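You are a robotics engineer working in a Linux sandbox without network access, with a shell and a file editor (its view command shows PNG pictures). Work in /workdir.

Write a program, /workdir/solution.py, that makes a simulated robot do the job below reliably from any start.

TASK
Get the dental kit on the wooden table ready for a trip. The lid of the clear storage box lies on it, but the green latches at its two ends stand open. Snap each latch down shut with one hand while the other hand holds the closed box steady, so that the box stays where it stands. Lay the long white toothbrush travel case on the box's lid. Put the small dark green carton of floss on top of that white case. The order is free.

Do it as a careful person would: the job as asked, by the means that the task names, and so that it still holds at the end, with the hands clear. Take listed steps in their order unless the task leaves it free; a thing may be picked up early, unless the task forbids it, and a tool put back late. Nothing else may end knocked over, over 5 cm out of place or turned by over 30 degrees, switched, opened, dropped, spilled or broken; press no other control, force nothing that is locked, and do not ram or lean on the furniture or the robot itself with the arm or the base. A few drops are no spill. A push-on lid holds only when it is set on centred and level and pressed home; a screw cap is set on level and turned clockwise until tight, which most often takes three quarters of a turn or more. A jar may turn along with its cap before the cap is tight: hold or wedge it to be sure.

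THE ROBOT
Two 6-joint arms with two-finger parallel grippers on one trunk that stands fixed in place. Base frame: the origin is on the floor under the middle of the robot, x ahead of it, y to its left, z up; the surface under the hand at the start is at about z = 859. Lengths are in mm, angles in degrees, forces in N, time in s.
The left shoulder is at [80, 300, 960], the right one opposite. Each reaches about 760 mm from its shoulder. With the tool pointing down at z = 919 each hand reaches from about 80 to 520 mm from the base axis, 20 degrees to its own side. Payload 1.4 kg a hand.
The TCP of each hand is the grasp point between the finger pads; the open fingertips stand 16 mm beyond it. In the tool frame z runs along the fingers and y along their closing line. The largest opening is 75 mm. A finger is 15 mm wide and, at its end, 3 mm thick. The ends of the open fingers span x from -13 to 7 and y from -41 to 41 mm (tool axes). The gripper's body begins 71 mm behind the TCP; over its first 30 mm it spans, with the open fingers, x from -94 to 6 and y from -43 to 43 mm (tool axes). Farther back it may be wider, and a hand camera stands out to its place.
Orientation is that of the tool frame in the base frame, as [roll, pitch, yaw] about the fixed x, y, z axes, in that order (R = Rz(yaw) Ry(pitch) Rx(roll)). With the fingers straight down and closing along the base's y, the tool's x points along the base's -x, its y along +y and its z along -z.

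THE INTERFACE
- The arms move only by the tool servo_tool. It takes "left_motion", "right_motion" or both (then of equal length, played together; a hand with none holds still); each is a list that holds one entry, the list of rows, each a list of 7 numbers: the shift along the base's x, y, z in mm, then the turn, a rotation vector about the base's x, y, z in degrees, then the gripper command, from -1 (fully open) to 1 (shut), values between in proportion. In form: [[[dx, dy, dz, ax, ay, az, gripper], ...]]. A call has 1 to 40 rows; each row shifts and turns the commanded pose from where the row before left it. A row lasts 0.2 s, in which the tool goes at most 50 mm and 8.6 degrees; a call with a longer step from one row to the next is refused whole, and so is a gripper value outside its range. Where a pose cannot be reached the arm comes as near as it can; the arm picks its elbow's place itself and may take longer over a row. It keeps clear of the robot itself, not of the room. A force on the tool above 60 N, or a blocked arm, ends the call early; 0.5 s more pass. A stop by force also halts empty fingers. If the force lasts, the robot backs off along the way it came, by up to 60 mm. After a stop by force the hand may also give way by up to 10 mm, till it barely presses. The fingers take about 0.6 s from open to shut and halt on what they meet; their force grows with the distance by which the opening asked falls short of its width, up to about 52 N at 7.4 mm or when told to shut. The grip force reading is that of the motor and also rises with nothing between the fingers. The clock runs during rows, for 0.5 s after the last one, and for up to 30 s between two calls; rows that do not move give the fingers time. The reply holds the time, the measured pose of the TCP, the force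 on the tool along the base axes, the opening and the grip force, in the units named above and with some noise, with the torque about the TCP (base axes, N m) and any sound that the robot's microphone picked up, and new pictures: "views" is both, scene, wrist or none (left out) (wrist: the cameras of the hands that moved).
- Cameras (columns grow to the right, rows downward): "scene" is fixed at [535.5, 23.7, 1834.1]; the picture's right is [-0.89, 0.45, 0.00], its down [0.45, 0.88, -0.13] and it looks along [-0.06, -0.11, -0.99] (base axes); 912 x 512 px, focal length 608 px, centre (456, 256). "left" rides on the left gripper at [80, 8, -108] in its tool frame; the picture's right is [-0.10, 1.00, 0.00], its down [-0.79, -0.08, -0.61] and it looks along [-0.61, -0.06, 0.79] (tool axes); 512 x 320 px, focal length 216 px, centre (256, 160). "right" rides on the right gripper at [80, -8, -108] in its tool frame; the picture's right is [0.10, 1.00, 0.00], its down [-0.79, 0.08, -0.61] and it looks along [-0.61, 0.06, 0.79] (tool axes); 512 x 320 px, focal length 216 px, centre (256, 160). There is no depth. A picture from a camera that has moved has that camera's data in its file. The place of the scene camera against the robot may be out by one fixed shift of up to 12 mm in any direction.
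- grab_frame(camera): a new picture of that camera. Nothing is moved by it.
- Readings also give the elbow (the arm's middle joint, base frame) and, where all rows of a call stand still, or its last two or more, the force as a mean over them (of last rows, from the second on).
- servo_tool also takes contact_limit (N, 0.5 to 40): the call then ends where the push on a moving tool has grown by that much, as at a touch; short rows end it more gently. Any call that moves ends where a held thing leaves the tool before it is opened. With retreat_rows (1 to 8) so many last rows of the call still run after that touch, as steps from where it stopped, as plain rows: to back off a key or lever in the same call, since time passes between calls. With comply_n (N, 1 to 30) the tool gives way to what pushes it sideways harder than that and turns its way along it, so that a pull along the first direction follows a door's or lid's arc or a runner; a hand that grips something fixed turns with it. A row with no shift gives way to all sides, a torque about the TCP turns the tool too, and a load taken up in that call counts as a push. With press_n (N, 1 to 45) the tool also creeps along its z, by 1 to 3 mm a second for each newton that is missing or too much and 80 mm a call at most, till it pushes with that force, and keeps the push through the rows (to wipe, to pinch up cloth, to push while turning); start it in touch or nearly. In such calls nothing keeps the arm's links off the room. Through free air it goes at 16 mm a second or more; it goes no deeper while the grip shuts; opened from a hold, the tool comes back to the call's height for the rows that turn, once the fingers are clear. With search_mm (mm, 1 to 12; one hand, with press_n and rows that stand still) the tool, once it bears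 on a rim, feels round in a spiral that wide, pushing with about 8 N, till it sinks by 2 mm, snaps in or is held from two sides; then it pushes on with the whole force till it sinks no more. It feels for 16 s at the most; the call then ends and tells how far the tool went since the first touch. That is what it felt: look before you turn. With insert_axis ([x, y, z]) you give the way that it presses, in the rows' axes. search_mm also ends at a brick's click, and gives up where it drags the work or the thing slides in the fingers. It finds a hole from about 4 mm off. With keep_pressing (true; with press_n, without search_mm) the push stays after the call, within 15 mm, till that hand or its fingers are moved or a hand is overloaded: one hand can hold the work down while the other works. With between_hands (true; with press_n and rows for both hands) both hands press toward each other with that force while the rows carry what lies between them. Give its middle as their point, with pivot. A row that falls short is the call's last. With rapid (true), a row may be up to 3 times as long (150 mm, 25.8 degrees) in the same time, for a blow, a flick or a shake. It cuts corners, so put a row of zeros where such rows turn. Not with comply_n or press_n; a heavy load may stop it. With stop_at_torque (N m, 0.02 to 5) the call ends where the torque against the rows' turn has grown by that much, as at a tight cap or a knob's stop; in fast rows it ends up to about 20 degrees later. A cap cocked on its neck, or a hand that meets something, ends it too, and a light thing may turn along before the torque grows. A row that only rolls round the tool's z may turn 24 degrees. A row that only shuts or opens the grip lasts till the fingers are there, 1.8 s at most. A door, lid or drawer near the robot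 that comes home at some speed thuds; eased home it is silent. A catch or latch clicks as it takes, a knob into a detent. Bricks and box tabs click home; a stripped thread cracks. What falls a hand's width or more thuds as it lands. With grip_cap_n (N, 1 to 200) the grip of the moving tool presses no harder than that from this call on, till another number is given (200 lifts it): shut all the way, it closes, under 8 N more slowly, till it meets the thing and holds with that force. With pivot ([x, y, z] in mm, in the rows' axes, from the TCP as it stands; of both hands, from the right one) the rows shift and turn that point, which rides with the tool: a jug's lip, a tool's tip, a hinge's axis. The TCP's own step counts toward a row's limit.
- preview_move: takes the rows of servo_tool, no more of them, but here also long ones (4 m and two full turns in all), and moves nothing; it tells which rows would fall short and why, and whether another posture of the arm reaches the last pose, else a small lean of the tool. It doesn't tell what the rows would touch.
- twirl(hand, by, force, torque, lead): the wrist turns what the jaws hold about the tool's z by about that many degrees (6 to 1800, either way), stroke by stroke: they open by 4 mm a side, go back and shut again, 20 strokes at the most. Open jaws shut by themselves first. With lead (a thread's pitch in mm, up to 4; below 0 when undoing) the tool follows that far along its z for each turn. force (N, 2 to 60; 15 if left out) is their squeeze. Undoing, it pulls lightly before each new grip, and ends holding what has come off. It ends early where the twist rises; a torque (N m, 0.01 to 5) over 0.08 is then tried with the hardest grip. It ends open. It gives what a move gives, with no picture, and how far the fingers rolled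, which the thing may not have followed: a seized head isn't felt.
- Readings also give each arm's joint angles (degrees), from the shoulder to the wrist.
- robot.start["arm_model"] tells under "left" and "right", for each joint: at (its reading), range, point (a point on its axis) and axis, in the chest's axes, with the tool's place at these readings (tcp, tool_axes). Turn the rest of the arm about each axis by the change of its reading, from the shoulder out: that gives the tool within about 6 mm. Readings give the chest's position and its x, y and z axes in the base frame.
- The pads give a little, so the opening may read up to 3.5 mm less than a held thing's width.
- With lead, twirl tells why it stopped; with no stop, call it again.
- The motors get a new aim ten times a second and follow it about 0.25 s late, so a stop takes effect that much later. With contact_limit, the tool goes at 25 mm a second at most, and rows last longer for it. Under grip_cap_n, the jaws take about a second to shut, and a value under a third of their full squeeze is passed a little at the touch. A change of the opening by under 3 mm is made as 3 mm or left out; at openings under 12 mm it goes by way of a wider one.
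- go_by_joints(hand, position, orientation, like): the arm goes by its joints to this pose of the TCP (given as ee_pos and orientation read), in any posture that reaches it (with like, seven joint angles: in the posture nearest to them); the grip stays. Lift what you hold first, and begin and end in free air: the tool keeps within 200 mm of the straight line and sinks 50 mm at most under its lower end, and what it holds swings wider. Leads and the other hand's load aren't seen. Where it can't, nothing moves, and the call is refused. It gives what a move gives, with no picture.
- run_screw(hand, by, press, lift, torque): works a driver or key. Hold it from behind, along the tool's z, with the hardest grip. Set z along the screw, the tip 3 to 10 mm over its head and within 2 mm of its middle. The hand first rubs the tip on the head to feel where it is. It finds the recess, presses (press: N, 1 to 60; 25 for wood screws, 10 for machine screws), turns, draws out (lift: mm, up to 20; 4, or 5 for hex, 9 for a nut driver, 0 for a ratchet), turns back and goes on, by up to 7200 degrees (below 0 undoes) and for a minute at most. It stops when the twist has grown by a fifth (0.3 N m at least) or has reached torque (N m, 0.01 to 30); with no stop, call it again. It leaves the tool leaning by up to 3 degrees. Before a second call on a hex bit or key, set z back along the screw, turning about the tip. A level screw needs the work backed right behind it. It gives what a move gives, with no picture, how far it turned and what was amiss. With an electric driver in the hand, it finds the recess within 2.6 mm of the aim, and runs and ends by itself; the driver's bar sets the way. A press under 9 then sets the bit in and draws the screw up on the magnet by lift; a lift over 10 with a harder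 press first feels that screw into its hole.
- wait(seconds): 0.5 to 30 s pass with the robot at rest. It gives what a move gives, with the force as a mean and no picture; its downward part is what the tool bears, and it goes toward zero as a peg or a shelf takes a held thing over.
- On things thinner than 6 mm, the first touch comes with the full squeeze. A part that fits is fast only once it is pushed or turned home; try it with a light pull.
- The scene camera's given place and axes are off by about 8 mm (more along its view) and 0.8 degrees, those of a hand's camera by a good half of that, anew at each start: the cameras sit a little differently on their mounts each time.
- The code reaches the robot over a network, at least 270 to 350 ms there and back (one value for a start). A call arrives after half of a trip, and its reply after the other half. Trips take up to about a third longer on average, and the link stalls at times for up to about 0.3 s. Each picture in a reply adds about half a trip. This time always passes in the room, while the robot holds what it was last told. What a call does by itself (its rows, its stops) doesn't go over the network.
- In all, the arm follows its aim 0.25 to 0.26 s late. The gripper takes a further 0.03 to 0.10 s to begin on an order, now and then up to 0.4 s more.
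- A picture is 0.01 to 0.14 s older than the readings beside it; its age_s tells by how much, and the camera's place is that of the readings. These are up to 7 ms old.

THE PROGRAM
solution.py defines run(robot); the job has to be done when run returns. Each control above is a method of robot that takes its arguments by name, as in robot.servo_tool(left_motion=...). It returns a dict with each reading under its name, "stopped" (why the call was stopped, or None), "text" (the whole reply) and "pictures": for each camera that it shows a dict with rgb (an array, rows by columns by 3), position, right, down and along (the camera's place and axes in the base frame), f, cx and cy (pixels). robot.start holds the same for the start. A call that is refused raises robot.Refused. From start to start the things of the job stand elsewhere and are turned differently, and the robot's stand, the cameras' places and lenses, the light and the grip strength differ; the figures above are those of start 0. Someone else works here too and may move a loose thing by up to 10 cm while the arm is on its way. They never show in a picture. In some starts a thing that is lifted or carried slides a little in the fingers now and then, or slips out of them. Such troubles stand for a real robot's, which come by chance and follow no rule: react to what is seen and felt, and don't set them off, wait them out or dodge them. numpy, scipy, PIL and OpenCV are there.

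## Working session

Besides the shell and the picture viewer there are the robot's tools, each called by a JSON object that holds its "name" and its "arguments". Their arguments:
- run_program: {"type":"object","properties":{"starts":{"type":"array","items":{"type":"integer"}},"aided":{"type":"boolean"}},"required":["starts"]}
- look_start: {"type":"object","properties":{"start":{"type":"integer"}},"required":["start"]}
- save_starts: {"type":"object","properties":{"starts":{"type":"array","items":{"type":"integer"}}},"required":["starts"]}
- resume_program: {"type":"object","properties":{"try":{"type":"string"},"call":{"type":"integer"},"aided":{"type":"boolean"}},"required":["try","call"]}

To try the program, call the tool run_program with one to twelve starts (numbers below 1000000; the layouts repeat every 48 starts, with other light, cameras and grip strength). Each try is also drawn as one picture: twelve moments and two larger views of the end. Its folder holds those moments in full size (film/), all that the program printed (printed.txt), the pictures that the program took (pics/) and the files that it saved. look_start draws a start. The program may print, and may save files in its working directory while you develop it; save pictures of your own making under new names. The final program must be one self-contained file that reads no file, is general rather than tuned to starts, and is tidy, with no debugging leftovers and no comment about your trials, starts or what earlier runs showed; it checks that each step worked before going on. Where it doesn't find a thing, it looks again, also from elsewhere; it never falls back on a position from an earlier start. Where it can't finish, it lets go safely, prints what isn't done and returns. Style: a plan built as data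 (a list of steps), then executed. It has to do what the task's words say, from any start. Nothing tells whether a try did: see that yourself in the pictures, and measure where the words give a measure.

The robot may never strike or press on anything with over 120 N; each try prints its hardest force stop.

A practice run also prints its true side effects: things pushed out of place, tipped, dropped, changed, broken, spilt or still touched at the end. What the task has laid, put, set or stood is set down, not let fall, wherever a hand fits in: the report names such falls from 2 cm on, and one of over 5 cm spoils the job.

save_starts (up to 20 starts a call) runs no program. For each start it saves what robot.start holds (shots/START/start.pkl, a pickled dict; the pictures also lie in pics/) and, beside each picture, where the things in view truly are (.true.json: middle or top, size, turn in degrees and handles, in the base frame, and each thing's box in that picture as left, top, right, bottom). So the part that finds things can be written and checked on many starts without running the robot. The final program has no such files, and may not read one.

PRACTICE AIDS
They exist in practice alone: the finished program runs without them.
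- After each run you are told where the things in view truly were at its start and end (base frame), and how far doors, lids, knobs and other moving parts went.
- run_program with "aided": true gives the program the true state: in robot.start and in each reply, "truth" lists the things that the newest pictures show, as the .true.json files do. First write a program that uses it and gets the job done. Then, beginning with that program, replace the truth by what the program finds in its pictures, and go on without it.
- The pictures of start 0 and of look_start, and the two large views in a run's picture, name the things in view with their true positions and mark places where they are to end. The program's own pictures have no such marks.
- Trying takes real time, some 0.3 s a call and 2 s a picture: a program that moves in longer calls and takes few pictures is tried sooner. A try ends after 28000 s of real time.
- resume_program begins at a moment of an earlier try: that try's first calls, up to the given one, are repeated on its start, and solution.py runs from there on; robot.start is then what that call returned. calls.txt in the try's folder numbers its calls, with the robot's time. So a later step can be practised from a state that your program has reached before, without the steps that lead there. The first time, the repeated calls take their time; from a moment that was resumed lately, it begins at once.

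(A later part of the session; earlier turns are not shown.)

View /workdir/dev/m0.png

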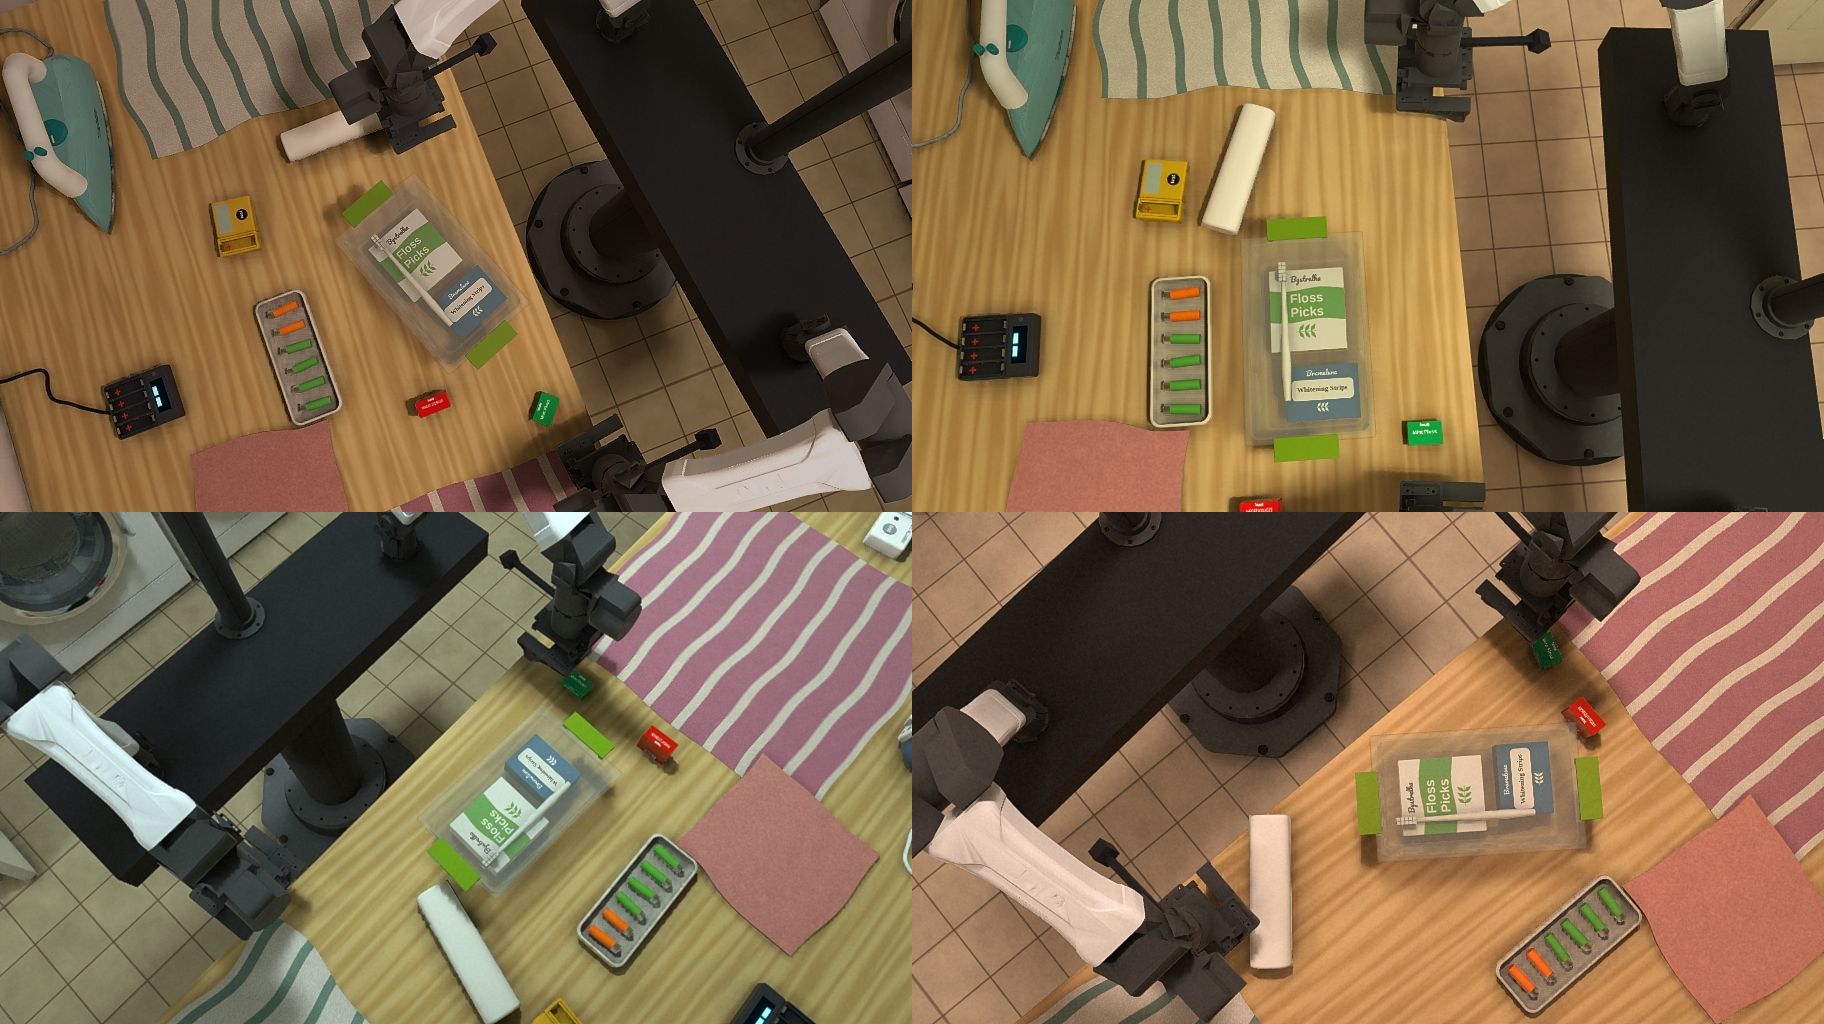

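View /workdir/dev/m1.png

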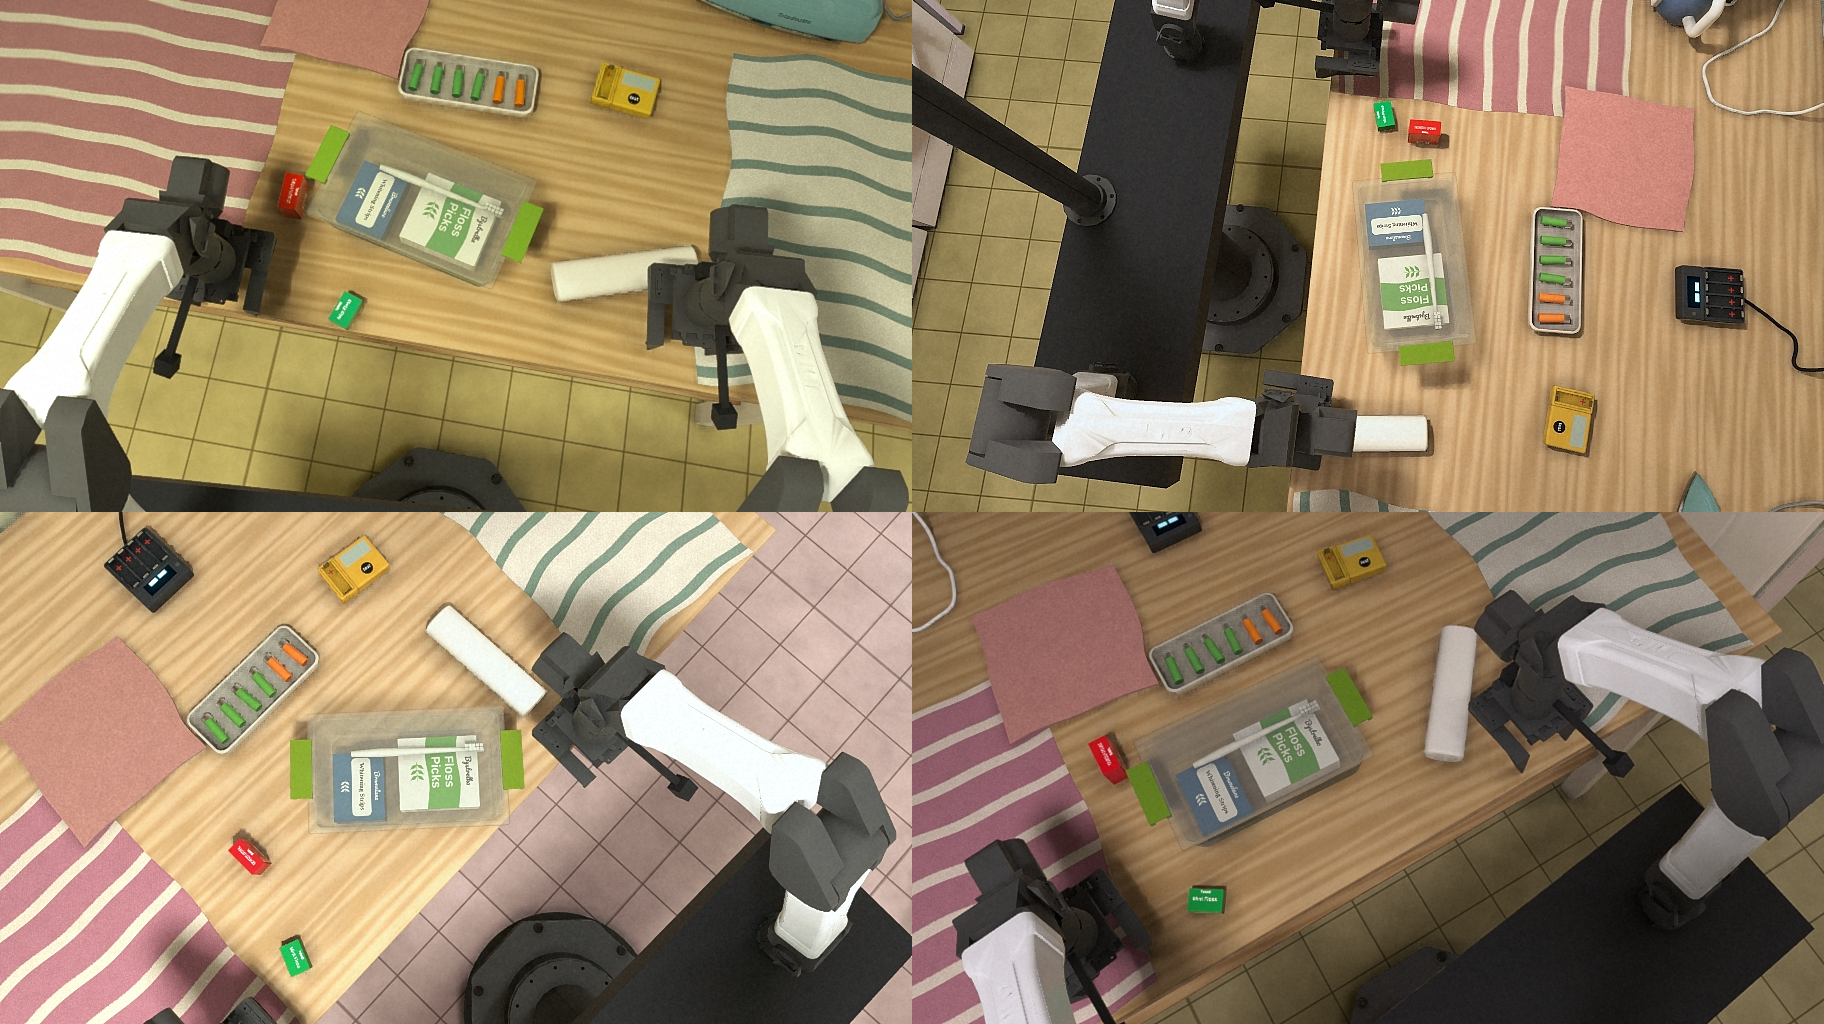

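View /workdir/dev/m2.png

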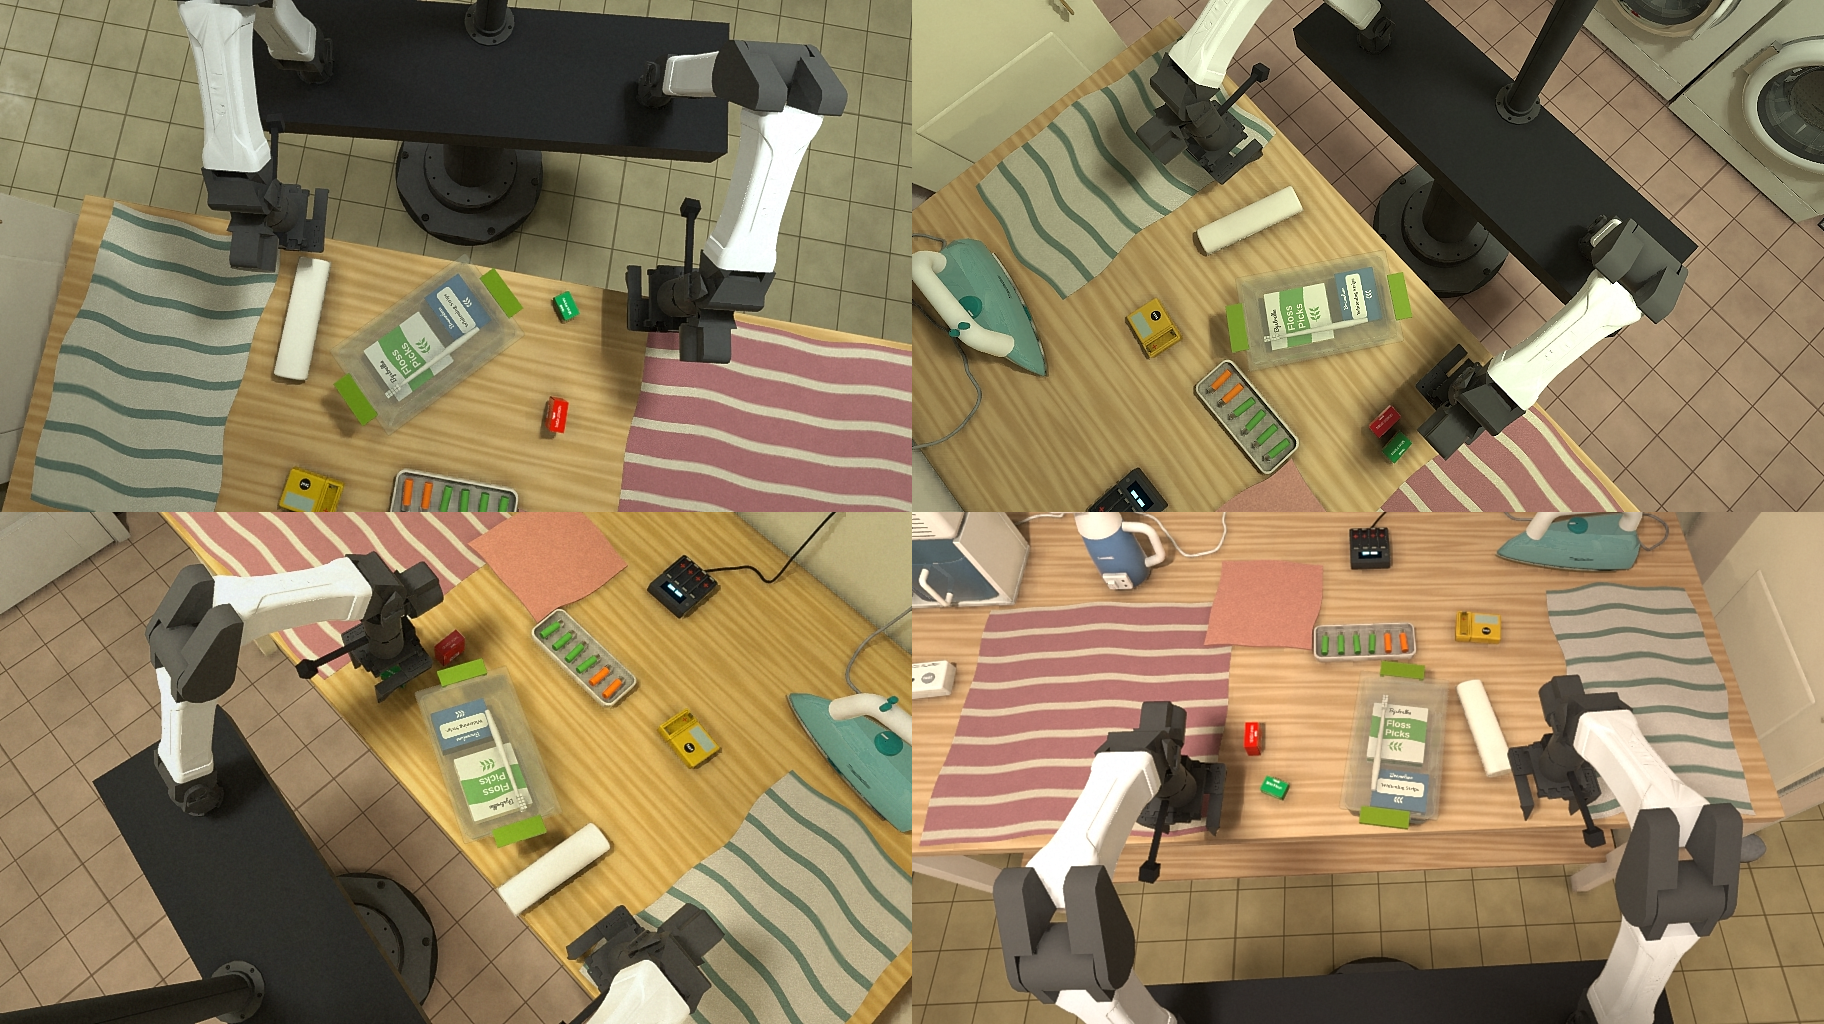

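View /workdir/dev/m3.png

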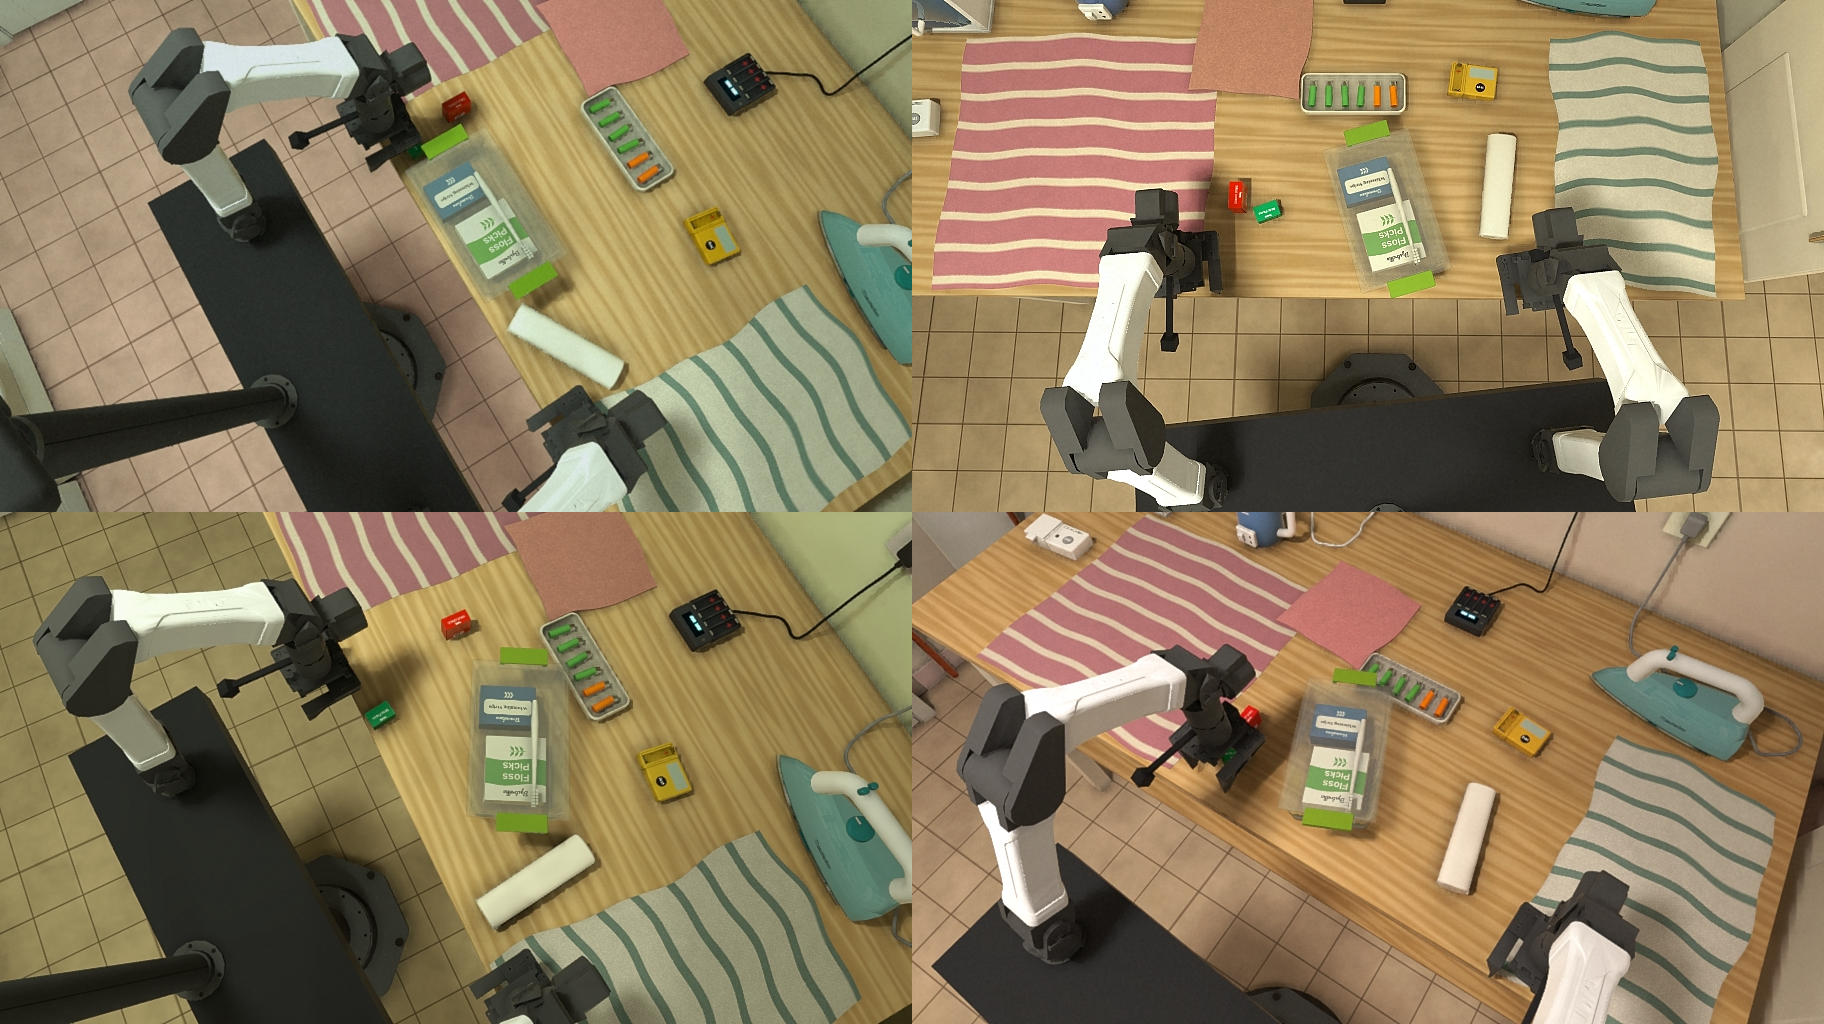

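{"name": "save_starts", "arguments": {"starts": [20,21,22,23,24,25,26,27,28,29,30,31,32,33,34,35]}}

```text
shots/20: start.pkl, pics/000_scene.true.json, pics/000_right.true.json, pics/000_left.true.json
shots/21: start.pkl, pics/000_scene.true.json, pics/000_right.true.json, pics/000_left.true.json
shots/22: start.pkl, pics/000_scene.true.json, pics/000_right.true.json, pics/000_left.true.json
shots/23: start.pkl, pics/000_scene.true.json, pics/000_right.true.json, pics/000_left.true.json
shots/24: start.pkl, pics/000_scene.true.json, pics/000_right.true.json, pics/000_left.true.json
shots/25: start.pkl, pics/000_scene.true.json, pics/000_right.true.json, pics/000_left.true.json
shots/26: start.pkl, pics/000_scene.true.json, pics/000_right.true.json, pics/000_left.true.json
shots/27: start.pkl, pics/000_scene.true.json, pics/000_right.true.json, pics/000_left.true.json
shots/28: start.pkl, pics/000_scene.true.json, pics/000_right.true.json, pics/000_left.true.json
shots/29: start.pkl, pics/000_scene.true.json, pics/000_right.true.json, pics/000_left.true.json
shots/30: start.pkl, pics/000_scene.true.json, pics/000_right.true.json, pics/000_left.true.json
shots/31: start.pkl, pics/000_scene.true.json, pics/000_right.true.json, pics/000_left.true.json
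shots/32: start.pkl, pics/000_scene.true.json, pics/000_right.true.json, pics/000_left.true.json
shots/33: start.pkl, pics/000_scene.true.json, pics/000_right.true.json, pics/000_left.true.json
shots/34: start.pkl, pics/000_scene.true.json, pics/000_right.true.json, pics/000_left.true.json
shots/35: start.pkl, pics/000_scene.true.json, pics/000_right.true.json, pics/000_left.true.json
```

```bash
cd /workdir && cat > dev/summ2.py <<'E'
import json,pickle,sys,glob,os
import numpy as np
ids=sorted(int(os.path.basename(p)) for p in glob.glob('shots/*'))
if len(sys.argv)>1: ids=[int(a) for a in sys.argv[1:]]
for i in ids:
    T={}
    for c in ['left','right','scene']:
        for t in json.load(open(f'shots/{i}/pics/000_{c}.true.json'))['things']: T[t['name']]=t
    o=f'{i:2d}'
    for n in ['clear storage box','toothbrush travel case','mint floss pack','throat lozenges pack']:
        t=T.get(n)
        if t: o+=f" | {t['centre'][0]:4.0f} {t['centre'][1]:4.0f} y{t['yaw']:5.0f} h{t['foot_top_z'][1]-t['foot_top_z'][0]:3.0f} t{t['tilt']}"
        else: o+=' |      --------         '
    print(o, T['clear storage box']['foot_top_z'][0],T['clear storage box']['size'])
E
python3 dev/summ2.py $(seq 20 35)
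python3 -c "
from PIL import Image
im=Image.new('RGB',(1600,800))
im.paste(Image.open('shots/1/pics/000_scene.png').crop((260,90,560,490)).resize((600,800),Image.LANCZOS),(0,0))
im.paste(Image.open('shots/15/pics/000_scene.png').crop((200,110,600,430)).resize((1000,800),Image.LANCZOS),(600,0))
im.save('dev/z.png')
"
```

```text
20 |  529   40 y   98 h 70 t0 |  457 -215 y  159 h 32 t0 |  497  174 y   29 h 19 t0 |  624  243 y -180 h 43 t0 857.0 [150.0, 262.0, 70.0]
21 |  526   34 y -116 h 70 t0 |  591 -206 y  -45 h 34 t0 |  471  235 y  176 h 19 t0 |  698  256 y  179 h 43 t0 868.0 [150.0, 262.0, 70.0]
22 |  477   28 y  138 h 70 t0 |  563 -169 y  -78 h 33 t0 |  437  220 y   65 h 19 t0 |  617  236 y -178 h 39 t0 858.0 [150.0, 262.0, 70.0]
23 |  510   90 y  172 h 70 t0 |  512 -199 y   73 h 33 t0 |  555  319 y  -39 h 19 t0 |  628  310 y -180 h 43 t0 865.0 [150.0, 262.0, 70.0]
24 |  515  -81 y  178 h 70 t0 |  579 -279 y  106 h 33 t0 |  473  134 y -150 h 19 t0 |  538  152 y -174 h 40 t0 855.0 [150.0, 262.0, 70.0]
25 |  596  -39 y -176 h 70 t0 |  551 -255 y  -79 h 33 t0 |  480  143 y   75 h 19 t0 |  563  172 y -179 h 40 t0 855.0 [150.0, 262.0, 70.0]
26 |  546   24 y   97 h 70 t0 |  459 -179 y  129 h 32 t0 |  627  249 y -115 h 20 t0 |  631  168 y  176 h 43 t0 857.0 [150.0, 262.0, 70.0]
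27 |  489  -58 y  157 h 70 t0 |  527 -285 y   69 h 34 t0 |  415  193 y -168 h 20 t0 |  546  184 y  177 h 43 t0 850.0 [150.0, 262.0, 70.0]
28 |  538    1 y  141 h 70 t0 |  470 -253 y   77 h 31 t0 |  467  225 y  -67 h 18 t0 |  539  245 y  177 h 43 t0 866.0 [150.0, 262.0, 70.0]
29 |  499   37 y  155 h 70 t0 |  518 -208 y  123 h 33 t0 |  417  272 y -154 h 19 t0 |  534  227 y -174 h 43 t0 852.0 [150.0, 262.0, 70.0]
30 |  490   71 y -129 h 70 t0 |  601 -187 y -117 h 33 t0 |  507  263 y  146 h 19 t0 |  698  266 y  178 h 43 t0 865.0 [150.0, 262.0, 70.0]
31 |  496   56 y -150 h 70 t0 |  466 -208 y -104 h 34 t0 |  426  284 y   91 h 19 t0 |  480  281 y -176 h 39 t0 865.0 [150.0, 262.0, 70.0]
32 |  553   77 y  164 h 70 t0 |  573 -218 y -132 h 32 t0 |  508  306 y  -16 h 20 t0 |  700  258 y  176 h 43 t0 865.0 [150.0, 262.0, 70.0]
33 |  527   61 y  125 h 70 t0 |  636 -190 y   57 h 33 t0 |  424  244 y -111 h 19 t0 |  596  250 y  178 h 39 t0 851.0 [150.0, 262.0, 70.0]
34 |  554   22 y -176 h 70 t0 |  576 -184 y  -74 h 33 t0 |  461  262 y   70 h 19 t0 |  643  281 y -173 h 41 t0 857.0 [150.0, 262.0, 70.0]
35 |  483   90 y  -99 h 70 t0 |  497 -179 y -157 h 33 t0 |  384  228 y   87 h 19 t0 |  476  276 y -178 h 39 t0 855.0 [150.0, 262.0, 70.0]
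```

View /workdir/dev/z.png

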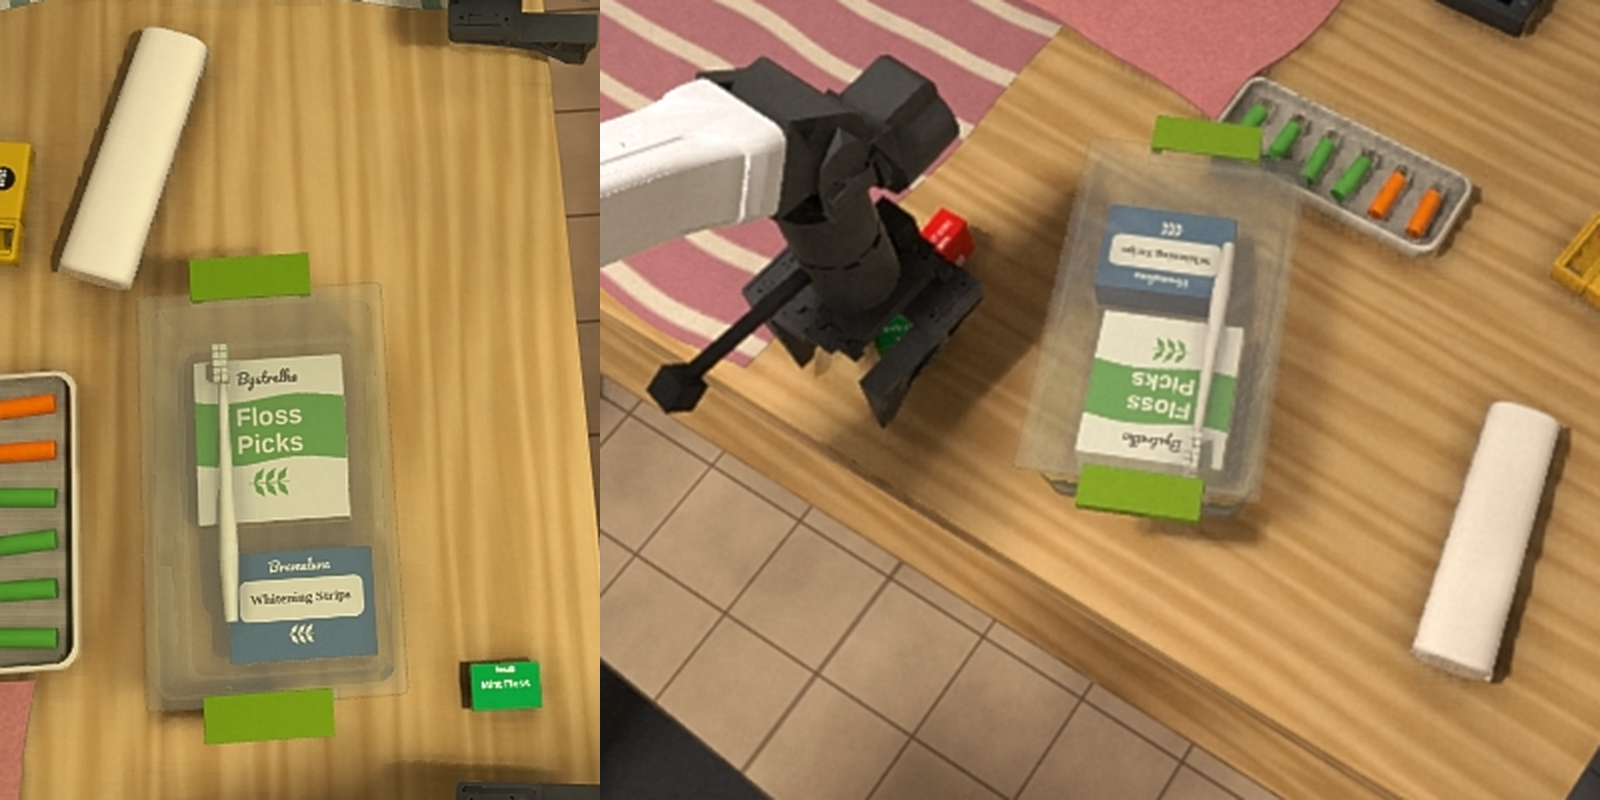

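```bash
cd /workdir && cat > dev/lib0.py <<'E'
import pickle, time
import numpy as np, cv2
from scipy.spatial.transform import Rotation as Rot
def unit(v):
    v=np.asarray(v,float); return v/np.linalg.norm(v,axis=-1,keepdims=True)
DOWN=np.diag([-1.,1,-1])
def ori(az=0,tilt=0,roll=0):
    return Rot.from_euler('z',az,degrees=True).as_matrix()@Rot.from_euler('y',-tilt,degrees=True).as_matrix()@Rot.from_euler('z',roll,degrees=True).as_matrix()@DOWN
class Bot:
    def __init__(s,robot):
        s.r=robot; s.last=robot.start; s.log=[('start',robot.start)]
        s.cmd={h:s.pose(h) for h in ('left','right')}
        s.g={'left':-1,'right':-1}
    def pose(s,h):
        return np.array(s.last[h+'_ee_pos'],float),Rot.from_euler('xyz',s.last[h+'_orientation'],degrees=True).as_matrix()
    def note(s,tag,rep):
        s.log.append((tag,rep))
        if 'left_ee_pos' in rep:
            s.last=rep
    def show(s,tag,hs):
        r=s.last
        for h in hs:
            p,R=s.pose(h); e=Rot.from_matrix(R@s.cmd[h][1].T).as_rotvec(degrees=True)
            print(tag,h[0],'t',r['t'],'p',p,'err',(p-s.cmd[h][0]).round(1),e.round(1),'F',r[h+'_force'],'w',r[h+'_gripper_width'],r['stopped'],r.get('sound',''))
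    def move(s,tag='',step=30,turn=7,hold=0,grip=None,opts={},**goals):
        n=1
        if grip: s.g.update(grip)
        for h,(p,R) in goals.items():
            rv=Rot.from_matrix(R@s.cmd[h][1].T).as_rotvec(degrees=True)
            n=max(n,int(np.ceil(np.linalg.norm(np.array(p)-s.cmd[h][0])/step)),int(np.ceil(np.linalg.norm(rv)/turn)))
        kw={}
        for h,(p,R) in goals.items():
            rv=Rot.from_matrix(R@s.cmd[h][1].T).as_rotvec(degrees=True)
            row=[*((np.array(p)-s.cmd[h][0])/n),*(rv/n),s.g[h]]
            kw[h+'_motion']=[[list(map(float,row))]*n+[[0,0,0,0,0,0,s.g[h]]]*hold]
            s.cmd[h]=(np.array(p,float),R)
        rep=s.r.servo_tool(**kw,**opts); s.note(tag,rep); s.show(tag,goals); return rep
    def grab(s,c,tag=''):
        rep=s.r.grab_frame(camera=c); s.note(tag+c,rep); return rep
    def save(s):
        pickle.dump(s.log,open('log.pkl','wb'))
def truth(rep):
    t=rep['truth']
    if isinstance(t,dict): t=t.get('things',t)
    return {x['name']:x for x in t}
E
cat > dev/e1.py <<'E'
def run(robot):
    b=Bot(robot)
    try:
        print([a for a in dir(robot) if not a.startswith('_')])
        print(str(robot.start['truth'])[:300])
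        r=b.move('up',left=([380,300,1020],DOWN),right=([380,-300,1020],DOWN))
        print(r['text']); print(r.keys())
        for i in range(2): b.move('zero',left=b.cmd['left'],right=b.cmd['right'])
        for i in range(4): b.move('small',left=(b.cmd['left'][0]+[0,2,2],DOWN))
        pv=robot.preview_move(left_motion=[[[400,0,0,0,0,0,-1]]]); print(pv)
        r=b.move('a',left=([440,200,1030],ori(-30,20)),right=([460,-300,1030],ori(10,20)),opts=dict(views='both'))
        r=b.grab('left'); print(r.keys(), r['text'])
        b.move('b',left=([500,0,1060],ori(-40,20)),opts=dict(views='both'))
        b.move('c',left=([450,30,1050],ori(-40,0,-30)),opts=dict(views='wrist'))
        b.move('d',left=([500,-20,1050],ori(-40,25,50)),opts=dict(views='wrist'))
        b.move('e',left=([430,-60,1030],ori(-40,10,50)),opts=dict(views='wrist'))
        b.move('f',left=([490,130,980],ori(-20,10,-55)),grip={'left':1},opts=dict(views='both'))
        b.move('g',left=([410,80,980],ori(-20,20,30)),opts=dict(views='wrist'))
        b.move('h',left=([400,80,900],ori(0,20,10)),opts=dict(views='wrist'))
        b.move('i',left=([400,120,1050],ori(0,0,0)),right=([400,-50,1090],ori(90,45,0)),opts=dict(views='both'))
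        b.move('j',left=([400,120,1050],ori(0,0,-90)),right=b.cmd['right'],opts=dict(views='both'))
        b.move('k',left=b.cmd['left'],right=b.cmd['right'],grip={'left':-1},opts=dict(views='both'))
        b.move('l',left=([380,300,1050],DOWN),right=([440,-100,1050],ori(30,10,0)),opts=dict(views='wrist'))
        b.move('m',right=([520,-150,1050],ori(30,20,50)),opts=dict(views='wrist'))
        b.move('n',right=([560,-240,1000],ori(10,35,85)),opts=dict(views='wrist'))
        b.move('o',right=([420,-335,980],ori(-5,10,0)),opts=dict(views='wrist'))
        b.move('p',right=([420,-335,900],ori(-5,35,0)),opts=dict(views='wrist'))
    finally:
        b.save()
E
cat dev/lib0.py dev/e1.py > solution.py
```

```text
(no output)
```

{"name": "run_program", "arguments": {"starts": [0], "aided": true}}

```text
start 0: the program ran to its end; ended at 50 s after 25 calls; force stops 0; side effects: none; picture: runs/003_start0/film.png
truly, at the start (base frame, mm): clear storage box middle [530.0, -64.0, 894.0], turned -166.0 degrees; clear box front latch middle [501.0, 75.0, 941.0], turned to 90.0 degrees (shut 0.0, open 90.0); clear box back latch middle [568.0, -200.0, 941.0], turned to 90.0 degrees (shut 0.0, open 90.0); toothbrush travel case middle [553.0, -347.0, 875.0], turned 84.0 degrees; clear box lid middle [530.0, -64.0, 935.0], turned -166.0 degrees; mint floss pack middle [471.0, 200.0, 868.0], turned -138.0 degrees; floss picks box middle [539.0, -103.0, 878.0], turned -166.0 degrees; toothbrush middle [562.0, -69.0, 901.0], turned -166.0 degrees; throat lozenges pack middle [620.0, 112.0, 878.0], turned 173.0 degrees; whitening strips box middle [499.0, 0.0, 878.0], turned -166.0 degrees; guest towel middle [588.0, -559.0, 859.0], its own corners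 [[351.0, -373.0, 860.0], [311.0, -662.0, 862.0], [808.0, -734.0, 860.0], [848.0, -445.0, 860.0]], 100% lying open; battery tester button middle [753.0, -289.0, 879.0], slid to -0.0 (shut 0.0, open 2.0); cotton scarf middle [708.0, 484.0, 859.0], its own corners [[485.0, 765.0, 860.0], [434.0, 271.0, 861.0], [929.0, 207.0, 860.0], [980.0, 701.0, 860.0]], 100% lying open; battery tester middle [771.0, -279.0, 870.0], turned -105.0 degrees; rechargeable battery middle [763.0, -125.0, 870.0], turned -93.0 degrees; rechargeable battery middle [767.0, -94.0, 870.0], turned -97.0 degrees
truly, at the end (base frame, mm): clear storage box middle [530.0, -64.0, 894.0], turned -166.0 degrees; clear box front latch middle [501.0, 75.0, 941.0], turned to 90.0 degrees (shut 0.0, open 90.0); clear box back latch middle [568.0, -200.0, 941.0], turned to 90.0 degrees (shut 0.0, open 90.0); toothbrush travel case middle [553.0, -347.0, 875.0], turned 84.0 degrees; clear box lid middle [530.0, -64.0, 935.0], turned -166.0 degrees; mint floss pack middle [471.0, 200.0, 868.0], turned -138.0 degrees; floss picks box middle [539.0, -103.0, 878.0], turned -166.0 degrees; toothbrush middle [562.0, -69.0, 901.0], turned -166.0 degrees; whitening strips box middle [499.0, 0.0, 878.0], turned -166.0 degrees; throat lozenges pack middle [620.0, 112.0, 878.0], turned 173.0 degrees; guest towel middle [588.0, -559.0, 859.0], its own corners [[351.0, -373.0, 860.0], [311.0, -662.0, 862.0], [808.0, -734.0, 860.0], [848.0, -445.0, 860.0]], 100% lying open; cotton scarf middle [708.0, 484.0, 859.0], its own corners [[485.0, 765.0, 860.0], [434.0, 271.0, 861.0], [929.0, 207.0, 860.0], [980.0, 701.0, 860.0]], 100% lying open; battery tester button middle [753.0, -289.0, 879.0], slid to -0.0 (shut 0.0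, open 2.0); battery tester middle [771.0, -279.0, 870.0], turned -105.0 degrees
truly, parts that move: clear box front latch turns from 0 (shut) to 90 (open) degrees: 90 at the start, 90 to 90 on the way, 90 at the end; clear box back latch turns from 0 (shut) to 90 (open) degrees: 90 at the start, 90 to 90 on the way, 90 at the end; battery tester button slides from 0 (shut) to 2 (open) mm: -0 at the start, -0 to -0 on the way, -0 at the end
tre': [763.0, -125.0, 870.0], 'size': [14.0, 50.0, 14.0], 'yaw': -93.0, 'tilt': 0, 'foot_top_z': [863.0, 876.0]}], 'pictures': {}}
a l t 10.0 p [ 440.2  199.7 1016.7] err [  0.2  -0.3 -13.3] [0.3 0.1 0.7] F [2.4, 0.1, 2.2] w 75.0 None 
a r t 10.0 p [ 456.7 -300.7 1028.5] err [-3.3 -0.7 -1.5] [-0.3  0.8 -0.3] F [-7.4, 0.1, -5.6] w 75.0 None 
dict_keys(['stopped', 'text', 'taken', 'truth', 'pictures']) taken
b l t 12.6 p [ 475.8   83.2 1040. ] err [-24.2  83.2 -20. ] [-1.  -1.4  4.1] F [5.1, -1.3, 2.8] w 75.0 None 
c l t 13.9 p [ 470.7   85.6 1033.9] err [ 20.7  55.6 -16.1] [-15.9 -12.1  31.5] F [2.9, -1.5, 2.0] w 75.0 None 
d l t 17.4 p [ 517.8   37.4 1030.6] err [ 17.8  57.4 -19.4] [-2.  -7.4 36.1] F [-8.3, 5.5, -4.1] w 75.0 None 
e l t 18.9 p [ 464.5    4.  1020.1] err [34.5 64.  -9.9] [  1.4 -15.6  34.4] F [1.4, -0.5, 1.1] w 75.0 None 
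f l t 22.5 p [521.3 193.  972.6] err [31.3 63.  -7.4] [-23.8  -6.9  29. ] F [-0.4, -0.3, 0.7] w 0.0 None 
g l t 26.2 p [444.4 142.  967. ] err [ 34.4  62.  -13. ] [ -4.7 -15.5  33.8] F [6.3, -3.0, 0.9] w 0.0 None 
h l t 27.8 p [431.4 143.8 892.2] err [31.4 63.8 -7.8] [ -5.3 -19.2  32. ] F [3.0, -1.0, 1.5] w 0.0 None 
i l t 31.1 p [ 431.2  183.4 1037.5] err [ 31.2  63.4 -12.5] [  3.1 -21.   32. ] F [-1.8, 0.9, -2.1] w 0.0 None 
i r t 31.1 p [ 399.5  -54.  1089. ] err [-0.5 -4.  -1. ] [-0.3 -0.4 -0.7] F [-7.2, -1.7, -5.6] w 75.0 None 
j l t 35.0 p [ 430.2  183.9 1039.1] err [ 30.2  63.9 -10.9] [-20.2  -3.7  31.7] F [-3.6, -0.4, -1.0] w 0.0 None 
j r t 35.0 p [ 399.3  -53.8 1089.1] err [-0.7 -3.8 -0.9] [-0.3 -0.5 -0.8] F [-4.5, -1.6, -3.3] w 75.0 None 
k l t 37.4 p [ 430.2  184.1 1039.2] err [ 30.2  64.1 -10.8] [-20.2  -3.7  31.7] F [0.6, -0.3, -0.4] w 74.8 None 
k r t 37.4 p [ 399.3  -53.8 1089.1] err [-0.7 -3.8 -0.9] [-0.3 -0.5 -0.8] F [-3.8, -2.3, -3.2] w 75.0 None 
l l t 40.7 p [ 417.5  318.7 1035.2] err [ 37.5  18.7 -14.8] [ -1.  -19.7  10.7] F [6.0, 0.5, 3.1] w 74.8 None 
l r t 40.7 p [ 429.8  -83.  1064.8] err [-10.2  17.   14.8] [10.3 -7.2 18. ] F [-8.3, -5.8, -7.9] w 75.0 None 
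m r t 42.1 p [ 445.7  -92.6 1063.5] err [-74.3  57.4  13.5] [ 14.9  10.  -19.8] F [-0.4, 0.2, -0.8] w 75.0 None 
n r t 43.9 p [ 480.  -183.9 1006.7] err [-80.   56.1   6.7] [ 17.6  12.5 -16.6] F [3.3, 0.9, 1.4] w 75.0 None 
o r t 47.8 p [ 343.2 -280.9  989. ] err [-76.8  54.1   9. ] [ 11.9  -7.1 -22.4] F [4.9, -1.3, 2.7] w 75.0 None 
p r t 49.6 p [ 339.8 -280.2  910.2] err [-80.2  54.8  10.2] [ 20.8  -7.3 -15. ] F [3.5, 0.2, 1.6] w 75.0 None
```

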